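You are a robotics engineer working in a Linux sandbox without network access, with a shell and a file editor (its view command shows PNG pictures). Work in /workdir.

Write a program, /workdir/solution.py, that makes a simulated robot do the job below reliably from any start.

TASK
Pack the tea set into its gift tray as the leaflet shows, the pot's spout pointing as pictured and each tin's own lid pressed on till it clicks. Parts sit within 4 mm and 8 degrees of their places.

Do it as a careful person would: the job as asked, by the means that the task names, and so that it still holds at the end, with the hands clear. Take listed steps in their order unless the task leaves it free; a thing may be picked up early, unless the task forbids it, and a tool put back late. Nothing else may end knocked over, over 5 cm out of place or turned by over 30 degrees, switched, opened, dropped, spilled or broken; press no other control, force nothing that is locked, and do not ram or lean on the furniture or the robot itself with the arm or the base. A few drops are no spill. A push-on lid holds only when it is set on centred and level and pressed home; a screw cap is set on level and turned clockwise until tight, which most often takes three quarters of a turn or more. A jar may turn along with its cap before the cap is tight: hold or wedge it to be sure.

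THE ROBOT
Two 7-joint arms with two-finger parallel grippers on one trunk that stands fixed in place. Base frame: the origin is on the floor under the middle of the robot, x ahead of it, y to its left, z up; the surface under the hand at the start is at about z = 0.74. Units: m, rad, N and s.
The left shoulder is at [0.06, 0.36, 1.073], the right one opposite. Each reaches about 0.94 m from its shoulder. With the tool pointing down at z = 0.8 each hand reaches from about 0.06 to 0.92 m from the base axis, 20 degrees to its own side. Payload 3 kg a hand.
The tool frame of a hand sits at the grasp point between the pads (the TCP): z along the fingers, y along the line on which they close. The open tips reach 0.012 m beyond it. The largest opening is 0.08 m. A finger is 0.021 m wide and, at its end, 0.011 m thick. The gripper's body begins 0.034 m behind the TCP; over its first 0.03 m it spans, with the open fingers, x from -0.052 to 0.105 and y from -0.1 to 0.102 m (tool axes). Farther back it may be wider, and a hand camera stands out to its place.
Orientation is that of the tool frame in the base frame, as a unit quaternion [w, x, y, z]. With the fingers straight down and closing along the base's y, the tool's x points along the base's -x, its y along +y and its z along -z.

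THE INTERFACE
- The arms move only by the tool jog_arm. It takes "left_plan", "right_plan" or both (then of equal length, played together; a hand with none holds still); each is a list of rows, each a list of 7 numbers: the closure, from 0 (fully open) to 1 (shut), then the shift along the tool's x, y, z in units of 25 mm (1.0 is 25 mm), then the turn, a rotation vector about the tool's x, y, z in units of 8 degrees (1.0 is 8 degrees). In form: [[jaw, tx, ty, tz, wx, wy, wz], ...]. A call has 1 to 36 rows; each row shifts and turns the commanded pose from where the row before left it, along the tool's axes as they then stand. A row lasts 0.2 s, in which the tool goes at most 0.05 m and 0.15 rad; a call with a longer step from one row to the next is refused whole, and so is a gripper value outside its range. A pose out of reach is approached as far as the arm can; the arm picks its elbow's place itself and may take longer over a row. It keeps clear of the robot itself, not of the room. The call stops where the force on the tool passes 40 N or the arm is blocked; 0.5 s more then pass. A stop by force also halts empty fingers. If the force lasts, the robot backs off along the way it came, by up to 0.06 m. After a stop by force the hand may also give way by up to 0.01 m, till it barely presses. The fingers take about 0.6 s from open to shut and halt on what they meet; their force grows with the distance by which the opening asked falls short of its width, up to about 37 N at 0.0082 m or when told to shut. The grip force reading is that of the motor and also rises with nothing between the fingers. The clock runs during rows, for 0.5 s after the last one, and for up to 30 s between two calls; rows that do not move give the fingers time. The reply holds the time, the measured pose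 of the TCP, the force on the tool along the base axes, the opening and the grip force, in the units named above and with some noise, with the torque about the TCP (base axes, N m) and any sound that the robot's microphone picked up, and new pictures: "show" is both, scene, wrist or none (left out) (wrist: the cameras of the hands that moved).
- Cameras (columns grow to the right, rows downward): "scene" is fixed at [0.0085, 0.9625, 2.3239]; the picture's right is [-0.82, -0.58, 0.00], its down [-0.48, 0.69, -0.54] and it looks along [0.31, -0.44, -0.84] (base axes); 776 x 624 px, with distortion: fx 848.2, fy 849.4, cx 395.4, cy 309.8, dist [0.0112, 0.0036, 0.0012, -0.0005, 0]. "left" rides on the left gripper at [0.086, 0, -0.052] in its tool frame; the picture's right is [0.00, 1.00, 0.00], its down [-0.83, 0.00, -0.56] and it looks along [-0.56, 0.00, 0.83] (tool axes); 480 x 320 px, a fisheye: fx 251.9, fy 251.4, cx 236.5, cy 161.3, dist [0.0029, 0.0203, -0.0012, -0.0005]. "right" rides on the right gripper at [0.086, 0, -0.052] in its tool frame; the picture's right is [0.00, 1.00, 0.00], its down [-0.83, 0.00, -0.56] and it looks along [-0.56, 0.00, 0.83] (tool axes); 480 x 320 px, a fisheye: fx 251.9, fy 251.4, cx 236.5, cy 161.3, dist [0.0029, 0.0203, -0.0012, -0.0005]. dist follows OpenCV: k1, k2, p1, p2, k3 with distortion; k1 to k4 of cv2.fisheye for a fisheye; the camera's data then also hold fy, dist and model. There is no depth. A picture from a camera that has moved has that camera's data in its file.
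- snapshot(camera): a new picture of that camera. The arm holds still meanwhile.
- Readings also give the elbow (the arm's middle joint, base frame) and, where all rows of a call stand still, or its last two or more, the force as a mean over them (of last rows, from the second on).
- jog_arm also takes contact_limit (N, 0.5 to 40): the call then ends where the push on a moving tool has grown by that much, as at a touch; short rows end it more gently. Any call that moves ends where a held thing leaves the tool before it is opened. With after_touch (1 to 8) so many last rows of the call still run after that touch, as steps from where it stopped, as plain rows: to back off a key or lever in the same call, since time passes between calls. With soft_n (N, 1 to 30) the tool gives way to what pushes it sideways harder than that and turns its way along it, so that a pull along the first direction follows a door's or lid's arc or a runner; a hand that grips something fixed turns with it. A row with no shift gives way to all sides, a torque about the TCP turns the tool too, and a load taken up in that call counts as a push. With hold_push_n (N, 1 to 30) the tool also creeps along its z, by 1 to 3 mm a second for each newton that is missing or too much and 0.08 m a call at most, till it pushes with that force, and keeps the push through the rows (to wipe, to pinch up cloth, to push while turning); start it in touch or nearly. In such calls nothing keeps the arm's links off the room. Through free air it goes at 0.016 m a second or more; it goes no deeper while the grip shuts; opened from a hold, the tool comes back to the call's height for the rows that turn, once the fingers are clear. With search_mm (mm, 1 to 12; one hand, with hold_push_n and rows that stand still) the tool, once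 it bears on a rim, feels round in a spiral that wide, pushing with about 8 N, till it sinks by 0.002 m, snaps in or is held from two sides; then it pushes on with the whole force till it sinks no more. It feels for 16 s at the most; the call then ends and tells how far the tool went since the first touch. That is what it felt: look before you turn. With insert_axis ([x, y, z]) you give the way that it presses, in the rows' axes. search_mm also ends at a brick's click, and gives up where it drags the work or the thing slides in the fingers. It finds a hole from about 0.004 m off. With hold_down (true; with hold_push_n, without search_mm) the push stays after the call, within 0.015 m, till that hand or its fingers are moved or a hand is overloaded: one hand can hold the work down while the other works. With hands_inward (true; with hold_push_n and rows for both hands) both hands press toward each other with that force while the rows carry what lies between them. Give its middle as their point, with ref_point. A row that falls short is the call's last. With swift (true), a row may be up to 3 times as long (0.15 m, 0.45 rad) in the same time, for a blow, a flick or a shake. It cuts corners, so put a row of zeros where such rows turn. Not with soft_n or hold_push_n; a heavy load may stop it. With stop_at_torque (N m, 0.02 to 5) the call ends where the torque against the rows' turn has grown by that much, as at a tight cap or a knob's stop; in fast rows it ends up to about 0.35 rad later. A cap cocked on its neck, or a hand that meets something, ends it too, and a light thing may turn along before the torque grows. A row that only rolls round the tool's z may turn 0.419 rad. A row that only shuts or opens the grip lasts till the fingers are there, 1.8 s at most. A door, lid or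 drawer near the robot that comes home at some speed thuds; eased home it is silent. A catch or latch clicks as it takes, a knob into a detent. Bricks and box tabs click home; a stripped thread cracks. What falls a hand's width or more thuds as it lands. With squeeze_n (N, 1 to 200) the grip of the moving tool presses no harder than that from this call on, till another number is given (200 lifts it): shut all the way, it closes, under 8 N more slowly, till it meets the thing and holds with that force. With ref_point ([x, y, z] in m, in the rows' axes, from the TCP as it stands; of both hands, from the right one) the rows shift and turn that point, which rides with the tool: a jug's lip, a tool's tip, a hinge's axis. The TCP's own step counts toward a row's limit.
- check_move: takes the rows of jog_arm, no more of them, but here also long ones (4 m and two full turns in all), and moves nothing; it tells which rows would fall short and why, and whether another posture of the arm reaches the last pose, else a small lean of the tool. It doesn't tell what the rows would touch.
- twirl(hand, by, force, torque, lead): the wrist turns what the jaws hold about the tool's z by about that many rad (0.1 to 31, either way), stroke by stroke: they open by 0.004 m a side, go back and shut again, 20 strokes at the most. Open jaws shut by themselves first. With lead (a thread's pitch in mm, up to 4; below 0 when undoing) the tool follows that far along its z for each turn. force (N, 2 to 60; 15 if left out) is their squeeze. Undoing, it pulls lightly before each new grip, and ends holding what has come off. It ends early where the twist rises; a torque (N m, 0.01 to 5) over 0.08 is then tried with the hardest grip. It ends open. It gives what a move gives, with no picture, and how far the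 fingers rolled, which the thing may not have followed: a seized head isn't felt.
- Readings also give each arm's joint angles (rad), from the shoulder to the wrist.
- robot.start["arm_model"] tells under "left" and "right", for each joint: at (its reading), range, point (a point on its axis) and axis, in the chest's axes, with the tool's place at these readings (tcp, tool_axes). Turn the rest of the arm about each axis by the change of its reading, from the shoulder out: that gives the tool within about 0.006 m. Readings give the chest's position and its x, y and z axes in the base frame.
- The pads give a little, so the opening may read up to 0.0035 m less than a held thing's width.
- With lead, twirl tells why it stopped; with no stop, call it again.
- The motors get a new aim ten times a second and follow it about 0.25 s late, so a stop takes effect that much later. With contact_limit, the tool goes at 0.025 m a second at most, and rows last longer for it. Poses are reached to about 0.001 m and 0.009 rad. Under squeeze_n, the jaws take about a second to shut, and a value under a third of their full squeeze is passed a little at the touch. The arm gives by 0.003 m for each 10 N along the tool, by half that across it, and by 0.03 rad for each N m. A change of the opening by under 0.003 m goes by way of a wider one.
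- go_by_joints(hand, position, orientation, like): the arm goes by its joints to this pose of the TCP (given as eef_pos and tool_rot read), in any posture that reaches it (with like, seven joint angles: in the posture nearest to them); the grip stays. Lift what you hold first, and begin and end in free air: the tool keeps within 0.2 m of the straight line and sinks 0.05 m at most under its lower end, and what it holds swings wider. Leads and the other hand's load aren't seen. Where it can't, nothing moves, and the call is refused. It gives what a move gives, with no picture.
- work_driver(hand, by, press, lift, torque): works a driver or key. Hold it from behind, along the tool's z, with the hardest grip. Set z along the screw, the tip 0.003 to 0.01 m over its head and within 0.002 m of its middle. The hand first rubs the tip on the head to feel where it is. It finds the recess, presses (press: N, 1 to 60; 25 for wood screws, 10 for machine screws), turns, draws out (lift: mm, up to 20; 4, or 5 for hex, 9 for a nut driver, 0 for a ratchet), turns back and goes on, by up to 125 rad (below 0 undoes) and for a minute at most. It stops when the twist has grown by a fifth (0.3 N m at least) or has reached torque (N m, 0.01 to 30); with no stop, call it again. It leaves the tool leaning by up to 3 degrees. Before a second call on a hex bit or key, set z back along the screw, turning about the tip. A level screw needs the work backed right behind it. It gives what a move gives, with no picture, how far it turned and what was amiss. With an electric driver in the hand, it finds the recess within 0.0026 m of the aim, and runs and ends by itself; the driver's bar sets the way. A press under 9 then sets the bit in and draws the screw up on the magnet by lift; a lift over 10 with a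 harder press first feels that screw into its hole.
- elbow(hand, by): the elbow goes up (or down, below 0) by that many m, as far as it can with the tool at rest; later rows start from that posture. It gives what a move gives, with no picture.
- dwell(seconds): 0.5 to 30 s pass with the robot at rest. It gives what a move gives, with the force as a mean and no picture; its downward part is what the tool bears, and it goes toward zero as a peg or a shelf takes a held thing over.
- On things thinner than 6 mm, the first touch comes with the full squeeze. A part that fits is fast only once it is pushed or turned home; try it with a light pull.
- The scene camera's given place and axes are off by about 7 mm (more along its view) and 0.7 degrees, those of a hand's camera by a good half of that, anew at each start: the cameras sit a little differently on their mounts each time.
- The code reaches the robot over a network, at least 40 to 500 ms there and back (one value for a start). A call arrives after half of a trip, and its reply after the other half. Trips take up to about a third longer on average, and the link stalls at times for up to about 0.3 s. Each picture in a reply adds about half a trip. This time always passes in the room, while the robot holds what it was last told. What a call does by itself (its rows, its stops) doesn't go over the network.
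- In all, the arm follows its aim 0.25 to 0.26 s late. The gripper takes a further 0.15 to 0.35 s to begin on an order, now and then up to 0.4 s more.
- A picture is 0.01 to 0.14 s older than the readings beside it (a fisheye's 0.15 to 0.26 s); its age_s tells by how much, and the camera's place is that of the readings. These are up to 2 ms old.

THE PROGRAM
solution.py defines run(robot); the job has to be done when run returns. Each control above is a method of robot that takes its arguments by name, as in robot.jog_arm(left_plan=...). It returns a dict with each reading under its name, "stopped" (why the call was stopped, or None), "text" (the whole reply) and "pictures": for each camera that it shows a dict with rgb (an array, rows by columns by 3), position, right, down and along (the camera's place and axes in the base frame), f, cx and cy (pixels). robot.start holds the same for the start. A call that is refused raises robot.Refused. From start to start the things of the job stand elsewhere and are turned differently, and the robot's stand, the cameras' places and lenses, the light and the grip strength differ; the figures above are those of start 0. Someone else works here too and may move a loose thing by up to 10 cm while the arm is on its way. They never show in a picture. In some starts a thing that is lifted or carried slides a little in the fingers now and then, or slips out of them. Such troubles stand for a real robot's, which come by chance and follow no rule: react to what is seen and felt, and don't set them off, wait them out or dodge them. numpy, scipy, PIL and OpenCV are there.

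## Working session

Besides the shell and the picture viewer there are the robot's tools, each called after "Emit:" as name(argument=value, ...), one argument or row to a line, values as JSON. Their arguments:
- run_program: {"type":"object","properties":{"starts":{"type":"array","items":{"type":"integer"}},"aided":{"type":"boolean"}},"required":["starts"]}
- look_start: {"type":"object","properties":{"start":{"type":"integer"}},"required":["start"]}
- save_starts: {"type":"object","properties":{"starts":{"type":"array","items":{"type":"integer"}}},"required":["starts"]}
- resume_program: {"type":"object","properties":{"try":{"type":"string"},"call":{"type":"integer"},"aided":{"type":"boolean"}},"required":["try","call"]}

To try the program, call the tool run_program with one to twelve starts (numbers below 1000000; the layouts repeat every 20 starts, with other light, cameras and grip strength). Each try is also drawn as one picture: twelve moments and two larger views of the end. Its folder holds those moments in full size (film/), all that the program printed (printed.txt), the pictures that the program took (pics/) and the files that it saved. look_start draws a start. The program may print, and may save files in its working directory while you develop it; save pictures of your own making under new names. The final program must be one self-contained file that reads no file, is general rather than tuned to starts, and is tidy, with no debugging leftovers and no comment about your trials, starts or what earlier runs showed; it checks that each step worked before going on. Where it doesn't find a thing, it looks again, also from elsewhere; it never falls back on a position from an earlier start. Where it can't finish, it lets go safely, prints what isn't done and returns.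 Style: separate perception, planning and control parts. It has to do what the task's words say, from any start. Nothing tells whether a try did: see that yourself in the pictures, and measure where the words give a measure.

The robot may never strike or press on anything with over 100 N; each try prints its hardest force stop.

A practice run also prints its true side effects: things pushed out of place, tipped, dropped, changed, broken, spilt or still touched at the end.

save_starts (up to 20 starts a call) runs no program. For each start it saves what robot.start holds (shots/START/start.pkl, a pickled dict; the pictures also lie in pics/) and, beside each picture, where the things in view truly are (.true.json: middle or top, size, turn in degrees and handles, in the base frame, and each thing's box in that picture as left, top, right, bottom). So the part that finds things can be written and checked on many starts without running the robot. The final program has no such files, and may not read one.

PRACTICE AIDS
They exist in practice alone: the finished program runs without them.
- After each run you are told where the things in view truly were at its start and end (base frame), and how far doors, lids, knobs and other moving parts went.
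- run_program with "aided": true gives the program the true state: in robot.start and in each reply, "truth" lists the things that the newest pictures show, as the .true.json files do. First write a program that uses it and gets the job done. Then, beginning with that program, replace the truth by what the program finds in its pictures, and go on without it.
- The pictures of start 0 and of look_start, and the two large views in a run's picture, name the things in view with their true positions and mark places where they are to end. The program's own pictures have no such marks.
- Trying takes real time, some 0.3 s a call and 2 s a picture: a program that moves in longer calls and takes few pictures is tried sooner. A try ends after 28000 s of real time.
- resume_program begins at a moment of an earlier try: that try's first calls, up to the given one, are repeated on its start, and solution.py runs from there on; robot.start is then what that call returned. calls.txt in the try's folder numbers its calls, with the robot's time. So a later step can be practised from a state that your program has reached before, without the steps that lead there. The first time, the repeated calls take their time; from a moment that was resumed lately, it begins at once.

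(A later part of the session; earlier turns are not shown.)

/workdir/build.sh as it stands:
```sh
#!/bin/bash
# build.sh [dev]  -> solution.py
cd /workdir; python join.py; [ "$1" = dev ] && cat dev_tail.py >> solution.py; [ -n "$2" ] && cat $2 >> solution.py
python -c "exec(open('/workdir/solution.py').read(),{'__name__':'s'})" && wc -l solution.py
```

```bash
cd /workdir && ./build.sh && python lint.py; cp solution.py final_v2.py; cp -r src src_bak11; cat src/80_scout.py src/85_job.py
```

```text
2632 solution.py
unused local material_shares layer
unused local material_shares layer
unused local colour_map layer
unused local colour_map layer


# ======================================================================================
# Control: looking around
# ======================================================================================

class Scout:
    """Takes the hand cameras to where they can tell what the scene still lacks."""

    def __init__(self, rig):
        self.rig, self.scene = rig, None

    def survey(self):
        """Finds the tray, calibrates both cameras on it, and finds everything around it."""
        rig = self.rig
        rig.use("left")
        tray, views = self.find_tray([(0.5, y, TRAY_TOP) for y in (0.25, 0.0, 0.5, -0.25)], range(0, 360, 3))
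        centre = tray[:3, 3] + (0.08, -0.04, 0)
        for hand in HANDS:
            rig.use(hand)
            own = self.calibrate(tray) + self.scan(centre, (0.23, 0.55), 0.27, [hand])
            fit_tray(own, self.scene.tray, (5, 3, 2, 2, 1.5), calibrate=True)  # the mount's roll needs views far apart
            views += own
        scene = self.scene
        scene.track_tray(views)
        scene.find_board(views)
        scene.find_leaflet(views)
        self.find(views, centre, (0.36, 0.66))
        scene.map_clutter(views)
        self.search_table()
        return scene

    def find_tray(self, lookouts, headings):
        """Looks down at one place after another till the tray shows; returns its pose and the views."""
        views = []
        for point in lookouts:
            views += filter(None, [self.rig.look_at(np.array(point), 0.41, 0, 15)])
            tray = spot_tray(views, headings) if len(views) > 1 else None
            if tray is not None:
                tray, share = fit_tray(views, tray, (10, 6, 4, 3))
                if share > 0.3:
                    return tray, views
        raise Setback("the tray is nowhere to be seen")

    def calibrate(self, tray):
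        """Measures how the camera of the hand in use sits on its mount, from views of the tray from all round."""
        arm = self.rig.arm
        side = arm.body.side
        point = tray[:3, 3] + (0, 0.08 * side, 0)
        views, share = [], 0
        for looks in (((0.18, 0, -5), (0.22, 60, 10), (0.24, -60, 25), (0.2, -125, 5)),
                      ((0.25, -90, 10), (0.2, -30, 0), (0.25, 30, 20))):
            for distance, heading, pitch in looks:
                views += filter(None, [self.rig.look_at(point, distance, heading * side, pitch)])
            if len(views) > 2:
                tray, share = fit_tray(views, tray, (14, 10, 7, 5, 3, 2, 2, 1.5), calibrate=True)
            if share > 0.7:
                arm.camera.grey = board_grey(views, tray)
                self.scene = self.rig.scene = self.scene or Scene(tray)
                return views
        raise Setback(f"the {arm.hand} camera could not be calibrated")

    def nearer_hand(self, point):
        return "left" if point[1] > self.scene.tray[1, 3] - 0.04 else "right"

    def scan(self, centre, half_size, height, hands=HANDS):
        """Views that cover a region from that height."""
        counts = np.maximum(np.round(2 * np.array(half_size) / (height * np.array([0.9, 0.7]))), (1, 2)).astype(int)
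        xs, ys = (centre[i] + half_size[i] * ((2 * np.arange(n) + 1) / n - 1) for i, n in enumerate(counts))
        points = [np.array([x, y, self.scene.board_top]) for i, x in enumerate(xs) for y in ys[::(-1) ** i]]
        views = []
        for hand in sorted(hands, key=lambda hand: hand not in self.rig.out):
            for point in (point for point in points if self.nearer_hand(point) == hand):
                self.rig.use(hand)
                views += filter(None, [self.rig.look_at(point, height / 0.95, 0, 15)])
        if not views:
            raise OutOfReach(f"no camera gets a view of the place at {centre[:2].round(2)}")
        return views

    def close_views(self, point, hand=None):
        """Two close views of a point from different sides."""
        hand = hand or self.nearer_hand(point)
        views = []
        for hand in (hand, *(other for other in HANDS if other != hand)):
            arm = self.rig.use(hand)
            bearing = arm.body.bearing(point)
            first = 1 if arm.body.roll(arm.pose) > bearing else -1
            for side in (first, -first):
                tries = (self.rig.look_at(point, 0.16, bearing + side * heading, 0) for heading in (45, 90, 20))
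                views += itertools.islice(filter(None, tries), 1)
            if len(views) > 1:
                break
        return views

    def find(self, views, centre, half_size, thorough=False):
        """Finds the missing parts in a region: plain cases in the given views, the others from close by."""
        scene = self.scene
        leads = [(scene.fit_upright(shape, place, views), place)
                 for shape, place in scene.leads(views, centre, half_size, 8 if thorough else 4)]
        scene.assign([fit for fit, _ in leads], scene.SURE)
        doubtful, visited = [], []
        for lead, place in sorted(leads, key=lambda lead: -lead[0].score):
            lacking = sum(part.shape is lead.shape for part in scene.missing())
            rivals = sum(fit.shape is lead.shape and fit.score > max(0.5, 2 * lead.score) for fit in doubtful)
            fresh = all(np.linalg.norm(place - earlier) > 0.03 for earlier in visited)
            if lacking > rivals and fresh and not scene.around(place, radius=0.02):
                visited.append(place)
                close = self.close_views(np.r_[place, scene.ground(place) + 0.015])
                spots = scene.leads(close, place, 0.04, 1) if close else []
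                fits = [scene.examine(shape, spot, close) for shape, spot in spots]
                scene.assign(fits, scene.SURE)
                doubtful += fits
        scene.assign(doubtful, scene.FAINT if thorough else scene.LIKELY)

    def search_table(self):
        """Looks for what is missing: for a lid on its own pot or tin, and then closely all over the table."""
        scene, on_bases = self.scene, {}
        for lid in [part for part in scene.missing() if part.base and part.base.packed]:
            place = scene.goal(lid)[:3, 3]
            if views := self.close_views(place):
                on_bases[lid] = scene.examine(lid.shape, place, views)
        scene.assign(on_bases.values(), scene.CLEAR)
        centre, half_size = scene.tray[:3, 3] + (0.08, -0.04, 0), (0.3, 0.65)
        if scene.missing():
            self.find(self.scan(centre, half_size, 0.21), centre, half_size, thorough=True)
        for lid, fit in on_bases.items():  # a lid hardly stands out from its base: less will do if it is nowhere else
            if lid.pose is None and fit.score > scene.LIKELY and (fit.pose - scene.goal(lid))[2, 3] > -2 * MM:
                lid.pose, lid.score = fit.pose, fit.score

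    def look_around(self, place):
        """Checks on everything round about a place, and looks for what has gone: there, and then everywhere."""
        scene = self.scene
        views = self.scan(place, (0.12, 0.12), 0.22)
        if within(scene.tray, TRAY_HALF + 0.03, place) and not scene.track_tray(views):
            self.follow_tray()
        for part in scene.around(place):
            scene.review(part, views, thorough=False)
        self.find(views, place, 0.18)
        scene.map_clutter(views)
        self.search_table()

    def inspect(self, part, hand=None):
        """Measures a part from close by and checks on its neighbours; returns the views."""
        scene, place, known = self.scene, part.middle, len(self.scene.known())
        views = self.close_views(place, hand)
        if not views:
            raise OutOfReach(f"no camera gets near the {part.name}")
        if scene.on_tray(part):
            scene.track_tray(views)
        for other in [part, *scene.around(place, but=[part], radius=0.11)]:
            if not other.packed or other is part:
                scene.review(other, views, thorough=other is part)
        if len(scene.known()) < known:
            self.look_around(place)
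            raise Setback("things have been moved")
        scene.map_clutter(views)
        return views

    def follow_tray(self):
        """Finds the tray again after it was moved."""
        old = self.scene.tray
        lookouts = [old[:3, 3] + (0, y, 0) for y in (0.1, -0.1, 0.3, -0.3)]
        tray, views = self.find_tray(lookouts, heading_of(old[:3, 0]) + np.arange(-90, 90, 3))
        self.scene.move_tray(shifted(tray, (old - tray)[2, 3] * UP))
        self.scene.track_tray(views)

    def check_tray(self):
        """Goes over the tray from close by, to see that all that was packed still sits in its place."""
        scene = self.scene
        for x in (0.12, 0, -0.12):
            views = self.close_views(apply(scene.tray, np.array([x, 0, 0.01])))
            if views and not scene.track_tray(views):
                self.follow_tray()
            for part in scene.known():
                if part.packed and abs(apply(inverse(scene.tray), part.middle)[0] - x) < 0.06:
                    scene.review(part, views, thorough=False)


# ======================================================================================
# Control: the job
# ======================================================================================

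class Packer:
    """Packs the parts one by one, checking each step and starting it afresh where it failed."""

    SQUEEZE, LID_SQUEEZE, LID_PUSHES = 15, 30, (10, 20)  # N
    SEEKING = np.concatenate([np.zeros((2, 3)),  # the offsets at which a part is tried in its place, one after another
                              1.3 * MM * radial([180, 60, 300, 0, 120, 240]),
                              2.4 * MM * radial([150, 30, 270, 330, 90, 210])])
    MOST_TRIES, MOST_KNOCKS, ROUNDS = 16, 4, 4

    def __init__(self, robot):
        self.rig = Rig(robot)
        self.scout = Scout(self.rig)
        self.scene = self.planner = None
        self.tries = Counter()
        self.carried = None  # the move whose part is in the hand
        self.gripped = None  # that part's pose in the tool frame as the fingers closed
        self.doubted = set()  # parts that were hard to make out from right above
        self.upset = None  # a place around which things may have been knocked

    def run(self):
        """Packs all that it can, checks the tray, and goes round again for whatever is amiss."""
        self.scene = self.scout.survey()
        self.planner = Planner(self.scene, {hand: arm.body for hand, arm in self.rig.arms.items()})
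        for _ in range(self.ROUNDS):
            self.tries.clear()
            while part := self.next_part():
                self.tries[part] += 1
                if not self.attempt(self.advance, part):
                    self.clear_up()
                if sum(arm.knocks for arm in self.rig.arms.values()) > self.MOST_KNOCKS:
                    raise Setback("the arms keep running into something")
            if self.attempt(self.scout.check_tray) and all(part.packed for part in self.scene.parts):
                return

    def next_part(self):
        return next((part for part in self.scene.parts if not part.packed and self.tries[part] < self.MOST_TRIES
                     and (part.base is None or part.base.packed)), None)

    def attempt(self, action, *arguments):
        """Runs an action and backs off if it meets with a setback; tells whether it went well."""
        try:
            action(*arguments)
        except Setback as setback:
            print(f"Setback: {setback}")
            self.back_off(setback)
            return False
        return True

    def empty_hand(self):
        for release in (self.set_aside, self.set_aside, self.set_aside, self.lower_and_release):
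            if self.carried:
                self.attempt(release)

    def clear_up(self):
        """Empties the hand, and looks at what may have been knocked."""
        self.empty_hand()
        if self.upset is not None:
            place, self.upset = self.upset, None
            self.attempt(self.scout.look_around, place)

    def plan(self, choose, part):
        self.planner.hand, self.planner.carried = self.rig.arm.hand, self.carried
        return choose(part)

    def advance(self, part):
        """Looks closely at what is to be moved next for the sake of a part, and moves it."""
        if part.pose is None:
            self.tries[part] += 7
            self.scout.search_table()
        if part.pose is None:
            raise Setback(f"the {part.name} is nowhere to be seen")
        move, looked_at = self.plan(self.planner.next_move, part), {}
        while (subject := move.part if move else part) not in looked_at:
            looked_at[subject] = self.scout.inspect(subject, move and move.hand)
            if subject is part and not part.clicks and self.scene.seated(part, part.pose):
                part.packed = True
                return
            move = self.plan(self.planner.next_move, part)
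        if move is None:
            self.tries[part] += 2
            raise Setback(f"no hand can take the {part.name}")
        if isinstance(move, Drag):
            return self.drag(move, looked_at[subject])
        tools = [pose @ inverse(move.held) for pose in (move.part.pose, move.target)]
        try:
            self.take(move, looked_at[subject])
            self.deliver(move)
        except Setback as setback:
            self.planner.failed[move.hand] += [] if isinstance(setback, Slipped) else tools
            raise

    def poise(self, part, tool, opening, views, onward):
        """Hovers over a tool pose given in a part's frame and has a last look at the part; returns the pose."""
        rig, arm = self.rig, self.rig.arm
        arm.open_to(opening)
        goal = part.pose @ tool
        top = part.cloud[:, 2].max() + 0.02 - goal[2, 3]
        lift = UP * max(top, 0.028, rig.terrain().rise([goal], opening, margin=6, clearance=6 * MM)[0])
        rig.approach(shifted(goal, lift), onward=[goal, *onward])
        self.confirm(part, arm.look(), views)
        goal = part.pose @ tool
        arm.adjust(shifted(goal, lift), tolerance=1.5 * MM)
        return goal

    def drag(self, drag, views):
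        """Bears lightly on the scoop with the fingertips in its trough, and draws it aside."""
        arm, part = self.rig.use(drag.hand), drag.part
        tool = self.poise(part, drag.tool, drag.WIDTH, views, onward=[shifted(part.pose @ drag.tool, drag.shift)])
        if not arm.feel(shifted(tool, -9 * MM * UP)) or arm.pose[2, 3] - tool[2, 3] > 6 * MM:
            raise Bumped(f"the fingertips did not find the trough of the {part.name}")
        start = arm.pose
        arm.feel(shifted(start, drag.shift), arm.SLOW, force=12)
        part.pose = shifted(part.pose, (arm.pose - start)[:3, 3] * (1, 1, 0))
        arm.rise(0.045, arm.GUARDED)

    def take(self, move, views):
        """Goes down round a part and grips it."""
        rig, part = self.rig, move.part
        arm, opening = rig.use(move.hand), move.width + 2 * move.gaps[0]
        onward = poses_of(rig.route(move.target @ inverse(move.held), move, start=part.pose @ inverse(move.held)))
        grasp = self.poise(part, inverse(move.held), opening, views, onward)
        self.reach_down(grasp, part)
        tool = arm.pose
        arm.grip(self.LID_SQUEEZE if part.clicks else self.SQUEEZE)
        if not 0.7 * move.width - MM < arm.width < move.width + 3 * MM:
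            arm.open_to(opening, wait=True)
            raise Bumped(f"the fingers did not close on the {part.name} as they should")
        move.held = shifted(move.held, (inverse(tool) @ grasp)[:3, 3] * (1, 0, 1))
        self.carried, self.gripped, arm.heard = move, move.held, ""
        self.scene.unpack(part)

    def reach_down(self, grasp, part):
        """Lowers the open fingers round a part, to just the height of the grasp."""
        arm = self.rig.arm
        touched = arm.feel(grasp, arm.SLOW)
        if not touched and abs(arm.pose[2, 3] - grasp[2, 3]) > 0.8 * MM:
            touched = arm.feel(grasp)
        if touched:
            if arm.pose[2, 3] - grasp[2, 3] > 3 * MM:
                raise Bumped(f"the fingers met something on their way down to the {part.name}")
            arm.rise(MM)

    def confirm(self, part, view, earlier_views):
        """Makes sure that a part is still there, and measures it once more."""
        before, part.pose = part.pose, self.scene.remeasure(part, [view, *earlier_views]).pose
        if self.scene.shows(view, part) < (0.12 if part in self.doubted else 0.25):
            self.doubted.add(part)
            raise Setback(f"the {part.name} may no longer be where it was")
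        self.doubted.discard(part)
        if part.shape.period and angle_between(before[:3, 0], part.pose[:3, 0]) > 15:
            raise Setback(f"the {part.name} is turned otherwise than it seemed")

    def hover(self, move, clearance):
        """The tool's pose over the target at which the hand and the part are that far above everything."""
        tool = move.target @ inverse(move.held)
        load = apply(move.held, move.part.shape.cloud[:300])
        return shifted(tool, UP * self.rig.terrain([move.part]).rise([tool], move.width, load, 6, clearance)[0])

    def holding(self):
        return self.rig.arm.width > 0.4 * self.carried.width

    def check_hold(self):
        if not self.holding():
            raise Slipped(f"the {self.carried.part.name} has left the fingers")

    def sight(self, move):
        """Measures, in one picture, how the part sits in the fingers and where its place is."""
        scene, part = self.scene, move.part
        view = self.rig.arm.look()
        self.check_hold()
        part.pose = view.tool @ self.gripped
        fit = scene.fit_held(part, view)
        if fit.score > 0.2:
            part.pose, move.held = fit.pose, inverse(view.tool) @ fit.pose
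        elif move.final:
            raise Setback(f"the {part.name} cannot be made out in the fingers")
        if move.final:
            spin = inverse(scene.goal(part)) @ move.target
            if not scene.track_tray([view]):
                raise TrayMoved("the tray is not where it was")
            if part.base:
                fit = scene.refit_standing(part.base, [view], 2)
                if fit.score > 0.2:
                    part.base.pose = fit.pose
            move.target = scene.goal(part) @ spin

    def line_up(self, move):
        """Brings the part straight over its target, by sight."""
        arm = self.rig.arm
        for _ in range(3):
            self.sight(move)
            hover = self.hover(move, 12 * MM)
            miss = inverse(hover) @ arm.pose
            if np.linalg.norm((hover - arm.pose)[:2, 3]) < 4 * MM and tilt_of(miss) < 5:
                return
            arm.adjust(hover)

    def deliver(self, move):
        """Carries the part to its target, feels for its place there, and lets go."""
        arm, part = self.rig.arm, move.part
        self.rig.approach(self.hover(move, 12 * MM), move)
        for offset in self.SEEKING if move.final else self.SEEKING[:1]:
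            self.line_up(move)
            if self.lower(move, offset) and (not move.snaps or self.press_home()):
                return self.let_go(move)
            arm.follow(([self.hover(move, 12 * MM)], arm.CAREFUL))
        raise Setback(f"the {part.name} does not go down into its place")

    def lower(self, move, offset):
        """Lowers the part till it bears on something; tells whether that is at about the height of its target."""
        arm = self.rig.arm
        tool = move.target @ inverse(move.held)
        above, below = (4 * MM, 8 * MM) if move.final else (12 * MM, 20 * MM)
        arm.adjust(shifted(self.hover(move, 4 * MM), offset))
        touched = arm.feel(shifted(tool, offset - below * UP))
        self.check_hold()
        return arm.heard_click() or touched and arm.pose[2, 3] - tool[2, 3] < above

    def press_home(self):
        """Pushes the lid in the hand down onto its tin; tells whether it clicked."""
        arm = self.rig.arm
        for force in self.LID_PUSHES:
            arm.push(force)
            if arm.heard_click():
                return True
        return False

    def let_go(self, move):
        """Opens the fingers a little, draws them straight up and sees whether the part sits as it should."""
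        scene, arm, part = self.scene, self.rig.arm, move.part
        part.pose, self.carried = arm.pose @ move.held, None
        if move.snaps:
            scene.join(part)
            part = part.base
        arm.open_to(move.width + 2 * move.gaps[1])
        arm.rise(MM, arm.CREEP)
        arm.rise(0.045, arm.GUARDED)
        if move.final:
            view = arm.look()
            scene.track_tray([view])
            fit = scene.remeasure(part, [view])
            part.packed = fit.score > 0.3 and scene.seated(part, fit.pose)
            part.pose = fit.pose if part.packed else part.pose

    def back_off(self, setback):
        """Takes the hand up from where a step failed, and notes what has to be looked at again."""
        arm = self.rig.arm
        if isinstance(setback, (Slipped, Bumped)):
            self.upset = arm.pose[:3, 3]
        with suppress(Setback):
            if self.carried and self.carried.snaps and arm.heard_click():
                self.let_go(self.carried)
            elif arm.pose[2, 3] < self.scene.board_top + 0.12:
                arm.rise(0.04)
        with suppress(Setback):
            arm.settle(3)
        if self.carried and not self.holding():
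            self.carried.part.pose, self.carried, self.upset = None, None, arm.pose[:3, 3]
        if isinstance(setback, TrayMoved):
            with suppress(Setback):
                self.scout.follow_tray()

    def set_aside(self):
        """Stands the part in the hand on a free spot of the board."""
        part = self.carried.part
        part.pose = self.rig.arm.pose @ self.carried.held
        move = self.plan(self.planner.onto_board, part)
        if move is None:
            return self.lower_and_release()
        self.carried = move
        try:
            self.deliver(move)
        except Setback:
            self.planner.failed[move.hand].append(move.target @ inverse(move.held))
            raise

    def lower_and_release(self):
        """The last resort: sets what the hand holds down right under it."""
        arm, move = self.rig.arm, self.carried
        arm.feel(shifted(arm.pose, UP * (self.scene.table_top - arm.pose[2, 3])), arm.SLOW)
        move.final, self.upset = False, arm.pose[:3, 3]
        self.let_go(move)

    def finish(self):
        """Empties the hands, takes them away and prints what is not done."""
        self.empty_hand()
        for hand in list(self.rig.out):
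            with suppress(Setback):
                self.rig.park(hand)
        undone = [part.name for part in (self.scene.parts if self.scene else leaflet_parts()) if not part.packed]
        print("Not packed: " + ", ".join(undone) if undone else "The tea set is packed.")


def run(robot):
    packer = Packer(robot)
    try:
        packer.run()
    except Setback as setback:
        print(f"Stopping: {setback}")
    finally:
        packer.finish()
```

```bash
cd /workdir && cat src/40_scene.py
```

```text
# ======================================================================================
# Perception: the scene as a whole
# ======================================================================================

def overlapping(a, b):
    """Whether two solids claim the same room."""
    if np.linalg.norm(a.middle - b.middle) > a.shape.reach + b.shape.reach:
        return False
    shares = []
    for one, other in ((a, b), (b, a)):
        hull = other.shape.hull
        local = apply(inverse(other.pose), one.cloud[:200])
        shares.append(((local @ hull[:, :3].T + hull[:, 3]).max(1) < 0).mean())
    return max(shares) > 0.15


class Scene:
    """What is known of the table: the tray, the board, the clutter and the parts."""

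    SURE, CLEAR, LIKELY, FAINT = 0.66, 0.58, 0.40, 0.32  # scores

    def __init__(self, tray):
        self.tray = tray
        self.parts = leaflet_parts()
        self.board, self.board_half = tray, TRAY_HALF
        self.plan = Plan(tray[:3, 3] + (0.12, 0, 0), np.array([0.45, 0.75]), 2 * MM)
        self.colourful = np.zeros(self.plan.shape, bool)
        self.leaflet = np.zeros(self.plan.shape, bool)

    @property
    def board_top(self):
        return self.tray[2, 3] - TRAY_THICKNESS

    @property
    def table_top(self):
        return self.board_top - BOARD_THICKNESS

    def known(self, but=()):
        return [part for part in self.parts if part.pose is not None and part not in but]

    def missing(self):
        return [part for part in self.parts if part.pose is None]

    def around(self, point, but=(), radius=0.13):
        return [part for part in self.known(but) if np.linalg.norm(part.middle[:2] - point[:2]) < radius]

    def goal(self, part):
        if part.base is None:
            return self.tray @ part.seat
        goal = self.goal(part.base) @ part.seat
        return shifted(goal, (part.base.middle - goal[:3, 3]) * (1, 1, 0)) if part.base.packed else goal

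    def seated(self, part, pose):
        """Whether a part at that pose sits in its place, with room to spare within the task's bounds."""
        miss = inverse(self.goal(part)) @ pose
        turned = abs(wrapped(heading_of(miss[:3, 0]), part.shape.period)) if part.shape.period else 0
        shift = apply(miss, part.shape.centre) - part.shape.centre
        on_rim = part.shape.long and abs(miss[2, 0]) > np.radians(1.8)
        return (np.hypot(*shift[:2]) < 3.6 * MM and abs(shift[2]) < 3 * MM and tilt_of(miss) < 6 and turned < 5.5
                and not on_rim)

    def join(self, lid):
        """From its click on, a lid and its base are one part."""
        lid.base.shape, lid.packed = lid.joined, True
        self.parts.remove(lid)

    def unpack(self, part):
        for other in self.parts:
            other.packed &= part not in (other, other.base)

    def covered(self, part):
        """Whether a loose lid is packed on a part."""
        return any(lid.packed and lid.base is part for lid in self.parts)

    def astray(self, part):
        """Whether a part is neither packed nor nearly in its place."""
        return not part.packed and np.linalg.norm((self.goal(part) - part.pose)[:3, 3]) > 6 * MM

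    def on_tray(self, part):
        return bool(within(self.tray, TRAY_HALF, part.middle))

    def ground(self, points):
        """The height of the table, the board or the tray's top under each point."""
        return np.where(within(self.tray, TRAY_HALF, points), self.tray[2, 3],
                        np.where(within(self.board, self.board_half, points), self.board_top, self.table_top))

    def floors(self, place, but=()):
        """The heights at which a part may rest near a place: on the ground, in a pocket or on a packed part."""
        floors = [float(self.ground(place))]
        for other in self.parts:
            if other.base is None and np.linalg.norm(self.goal(other)[:2, 3] - place[:2]) < 0.018:
                taken = other.packed and other not in but
                floors.append(other.cloud[:, 2].max() - 6.5 * MM if taken else self.goal(other)[2, 3])
        return floors

    def footing(self, cloud):
        """A factor that falls from 1 as points sink deeper into the ground than anything could."""
        lowest = np.min([self.ground(cloud + 6 * MM * side) for side in radial(np.arange(0, 360, 90))], axis=0)
        sunk = lowest - POCKET_DEPTH * within(self.tray, TRAY_HALF, cloud) - cloud[:, 2]
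        return np.interp(sunk.max(), (3.5 * MM, 8 * MM), (1, 0.5))

    def squared(self, part):
        """The pose in which a part would stand squarely on the nearest floor, or None if it is far from that."""
        floor = min(self.floors(part.middle, but=[part]), key=lambda floor: abs(floor - part.pose[2, 3]))
        if tilt_of(part.pose) < 10 and abs(floor - part.pose[2, 3]) < 5 * MM:
            return pose_of(swing(part.pose[:3, 2], UP) @ part.pose[:3, :3], (*part.middle[:2], floor))
        return None

    def clutter(self):
        """The heights of the other things on the table, taken to rise steeply from their outlines."""
        heights = 0
        for mask, highest in ((self.colourful, 0.04), (self.leaflet, 0.26)):
            depth = cv2.distanceTransform(mask.astype(np.uint8), cv2.DIST_L2, 3) * self.plan.cell
            heights = np.maximum(heights, mask * np.minimum(4 * MM + 1.5 * depth, highest))
        return heights

    def find_board(self, views):
        plan = Plan(self.tray[:3, 3], np.array([0.36, 0.63]), 3 * MM)
        colours, _ = colour_map(plan, views, self.board_top, ["board"])
        grey = cv2.morphologyEx((colours[0] > 0.4).astype(np.uint8), cv2.MORPH_OPEN, np.ones((5, 5)))
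        labels, _ = ndimage.label(grey | within(self.tray, TRAY_HALF + 0.015, plan.xy))
        board = labels == labels[plan.index(self.tray[:3, 3])]
        (x, y), size, heading = cv2.minAreaRect(plan.xy[board].astype(np.float32))
        self.board = pose_of(turn("z", heading), (x, y, self.board_top))
        self.board_half = np.array(size) / 2 + plan.cell / 2

    def find_leaflet(self, views):
        """Takes the large patch behind the board that is not the table's wood for the standing leaflet."""
        colours, weight = colour_map(self.plan, views, self.table_top, ["wood"])
        behind = (within(shifted(self.tray, self.tray[:3, 1] * 0.5), (0.35, 0.35), self.plan.xy)
                  & ~within(self.board, self.board_half + 0.06, self.plan.xy))
        patch = ndimage.binary_opening(behind & ((weight < 0.1) | (colours[0] < 0.4)), np.ones((15, 15)))
        self.leaflet = ndimage.binary_fill_holes(patch)

    def map_clutter(self, views):
        """Marks what is colourful and no known part, wherever the views show the table well."""
        masks = []
        for view in views:
            mask = np.ones(view.clear.shape, np.uint8)
            for solid in self.known():
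                outline = cv2.convexHull(view.project(solid.cloud[:300]).astype(np.int32))
                cv2.fillConvexPoly(mask, outline, 0)
                cv2.polylines(mask, [outline], True, 0, int(7 * view.focal[0] * MM / (view.eye - solid.middle)[2]))
            masks.append(mask)
        dull = ("board", "wood", "black", "brown", "cream", "white", "steel")
        colours, weight = colour_map(self.plan, views, self.table_top + 5 * MM, dull, masks)
        seen = weight > 0.25
        colourful = ndimage.binary_opening(seen & (colours.sum(0) < 0.5), np.ones((3, 3)))
        self.colourful = np.where(seen, colourful, self.colourful) & ~within(self.tray, TRAY_HALF + 0.025, self.plan.xy)
        for part in self.known():
            self.colourful[self.plan.index(part.cloud)] = False

    def track_tray(self, views):
        """Updates the poses of the tray and all that is packed in it; tells whether it is about where it was."""
        tray, share = fit_tray(views, self.tray, (10, 7, 5, 3, 2, 2), self.known(), firmness=100)
        if share > 0.45:
            self.move_tray(tray)
        return share > 0.45

    def move_tray(self, tray):
        for part in self.parts:
            if part.packed:
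                part.pose = tray @ inverse(self.tray) @ part.pose
        self.tray = tray

    def leads(self, views, centre, half_size, count):
        """The shapes of the missing parts, each with the free places in a region where its colours gather."""
        plan = Plan(centre, np.broadcast_to(half_size, 2), 3 * MM)
        colours, _ = colour_map(plan, views, self.board_top + 0.016)
        leads = []
        for shape in dict.fromkeys(part.shape for part in self.missing()):
            places = [place for place in likely_places(shape, plan, colours, 4 * count)
                      if not self.around(place, radius=0.016) and not self.leaflet[self.plan.index(place)]]
            leads += [(shape, place) for place in places[:count]]
        return leads

    def hiders(self, point, but=()):
        return [*self.around(point, but), Felt(self.tray)]

    def fit_upright(self, shape, place, views):
        ground = float(self.ground(place))
        views = best_views(views, np.r_[place[:2], ground + 0.015], 4)
        if not views:
            return Solid(shape)
        return resolve(shape, place, views, ground, "upright", self.hiders(place), self.footing)

    def examine(self, shape, place, views, but=()):
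        """The best pose of a shape near a place, whether it stands, leans or lies there."""
        floors, others = self.floors(place, but), self.hiders(place, but)

        def in_stance(stance):
            return best_of([resolve(shape, place, views, floor, stance, others, self.footing) for floor in floors])

        best = in_stance("upright")
        for stance, needed in (("leaning", 0.25 < best.score < 0.9), ("lying", best.score < self.SURE)):
            fit = in_stance(stance) if needed else best
            if fit.score > best.score + 0.02 and tilt_of(fit.pose) > 6:
                best = fit
        return best

    def refit(self, part, pose, views, prior):
        """A part fitted anew, from a pose that is nearly right."""
        others = self.hiders(part.middle, but=[part])
        pose = fit_shape(part.shape, pose, views, (4, 3, 2, 1.5, 1.5), prior, others)
        pose = with_features(part.shape, pose, views, others)
        if part.shape.shows_spin:
            pose = fit_shape(part.shape, pose, views, (2, 1.5), prior, others)
        return Solid(part.shape, pose, agreement(part.shape, pose, views, others))

    def refit_standing(self, part, views, shift):
        """The same on the premise that it stands squarely, within about that shift (mm) of its known place."""
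        pose = self.squared(part)
        if pose is None:
            return Solid(part.shape)
        return self.refit(part, pose, views, leeway(part.shape, pose, (shift, shift, 0.1), 0.1))

    def remeasure(self, part, views):
        """A part that has hardly moved, taken to stand squarely unless it clearly fits better otherwise."""
        square = self.refit_standing(part, views, 5)
        if square.pose is not None and self.covered(part):
            return square  # under its lid, a pot hardly shows a tilt; the lid does
        loose = self.refit(part, part.pose, views, leeway(part.shape, part.pose, 5, 6))
        return loose if square.pose is None or loose.score > square.score + 0.05 else square

    def review(self, part, views, thorough):
        """Updates a part's pose from close views, or forgets it if they show that it has gone."""
        views = best_views(views, part.middle, 3)
        if len(views) < 2 and not thorough:
            return
        fit = self.remeasure(part, views)
        if thorough or fit.score < self.LIKELY:
            fresh = self.examine(part.shape, part.middle, views, but=[part])
            swung = 0 if fresh.pose is None else angle_between(fresh.pose[:3, 2], fit.pose[:3, 2])
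            if part.clicks and swung > 90:  # a tin's lid looks much the same from either side
                fresh.pose = flipped(part.shape, fresh.pose)
            if fresh.score > fit.score + (0.08 if swung > 6 else 0.02):
                fit = fresh
            if part.clicks:
                fit.pose = right_way_up(fit, views)
        part.pose, part.score = fit.pose if fit.score > self.FAINT else None, fit.score
        if part.packed and (part.pose is None or not self.seated(part, part.pose)):
            self.unpack(part)

    def shows(self, view, part):
        """How well one view bears a part's pose out."""
        return agreement(part.shape, part.pose, [view], self.hiders(part.middle, but=[part]))

    def fit_held(self, part, view):
        """The pose of a part in the fingers: much as it was gripped, or else slid down or swung between the pads."""
        def fitted(pose, reaches, prior, trust):
            pose = fit_shape(shape, pose, [view], reaches, prior, others)
            return Solid(shape, pose, trust * agreement(shape, pose, [view], others))

        shape, others = part.shape, self.around(part.middle, but=[part])
        firm = leeway(shape, part.pose, (0.5, 0.7, 0.4), (0.6, 1.3), view.tool[:3, :3], spin=3.5)
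        fits = [fitted(part.pose, (2, 2, 1.5, 1.5), firm, 1.0)]
        closing = view.tool[:3, 1]
        level = unit(np.cross(closing, UP))
        axes = np.c_[level, closing, np.cross(level, closing)]
        for degrees in (0, -10, 10, -20, 20):
            for drop in (0, 4, 8, 12):
                start = shifted(fits[0].pose, -drop * MM * UP)
                start = nudged(start, np.r_[0, 0, 0, np.radians(degrees) * closing], view.tool[:3, 3])
                loose = leeway(shape, start, (1, 0.2, 2), (0.7, 3), axes, spin=2)
                fits.append(fitted(start, (4, 3, 2, 1.5), loose, 0.85 - abs(degrees) / 200))
            if best_of(fits).score > 0.45:
                break
        best = best_of(fits)
        return Solid(shape, with_labels(shape, best.pose, [view], others), best.score)

    def assign(self, fits, least):
        """Gives the best of the fits to missing parts of their shapes; only a lid and its base may share room."""
        for fit in sorted(fits, key=lambda fit: -fit.score):
            twins = [part for part in self.missing() if part.shape is fit.shape]
            if twins and fit.score > least:
                part = min(twins, key=lambda part: np.linalg.norm(self.goal(part)[:3, 3] - fit.middle))
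                touched = [other for other in self.known() if overlapping(fit, other)]
                if all(fit.score > self.CLEAR and (other is part.base or other.base is part) for other in touched):
                    part.pose, part.score = fit.pose, fit.score
```

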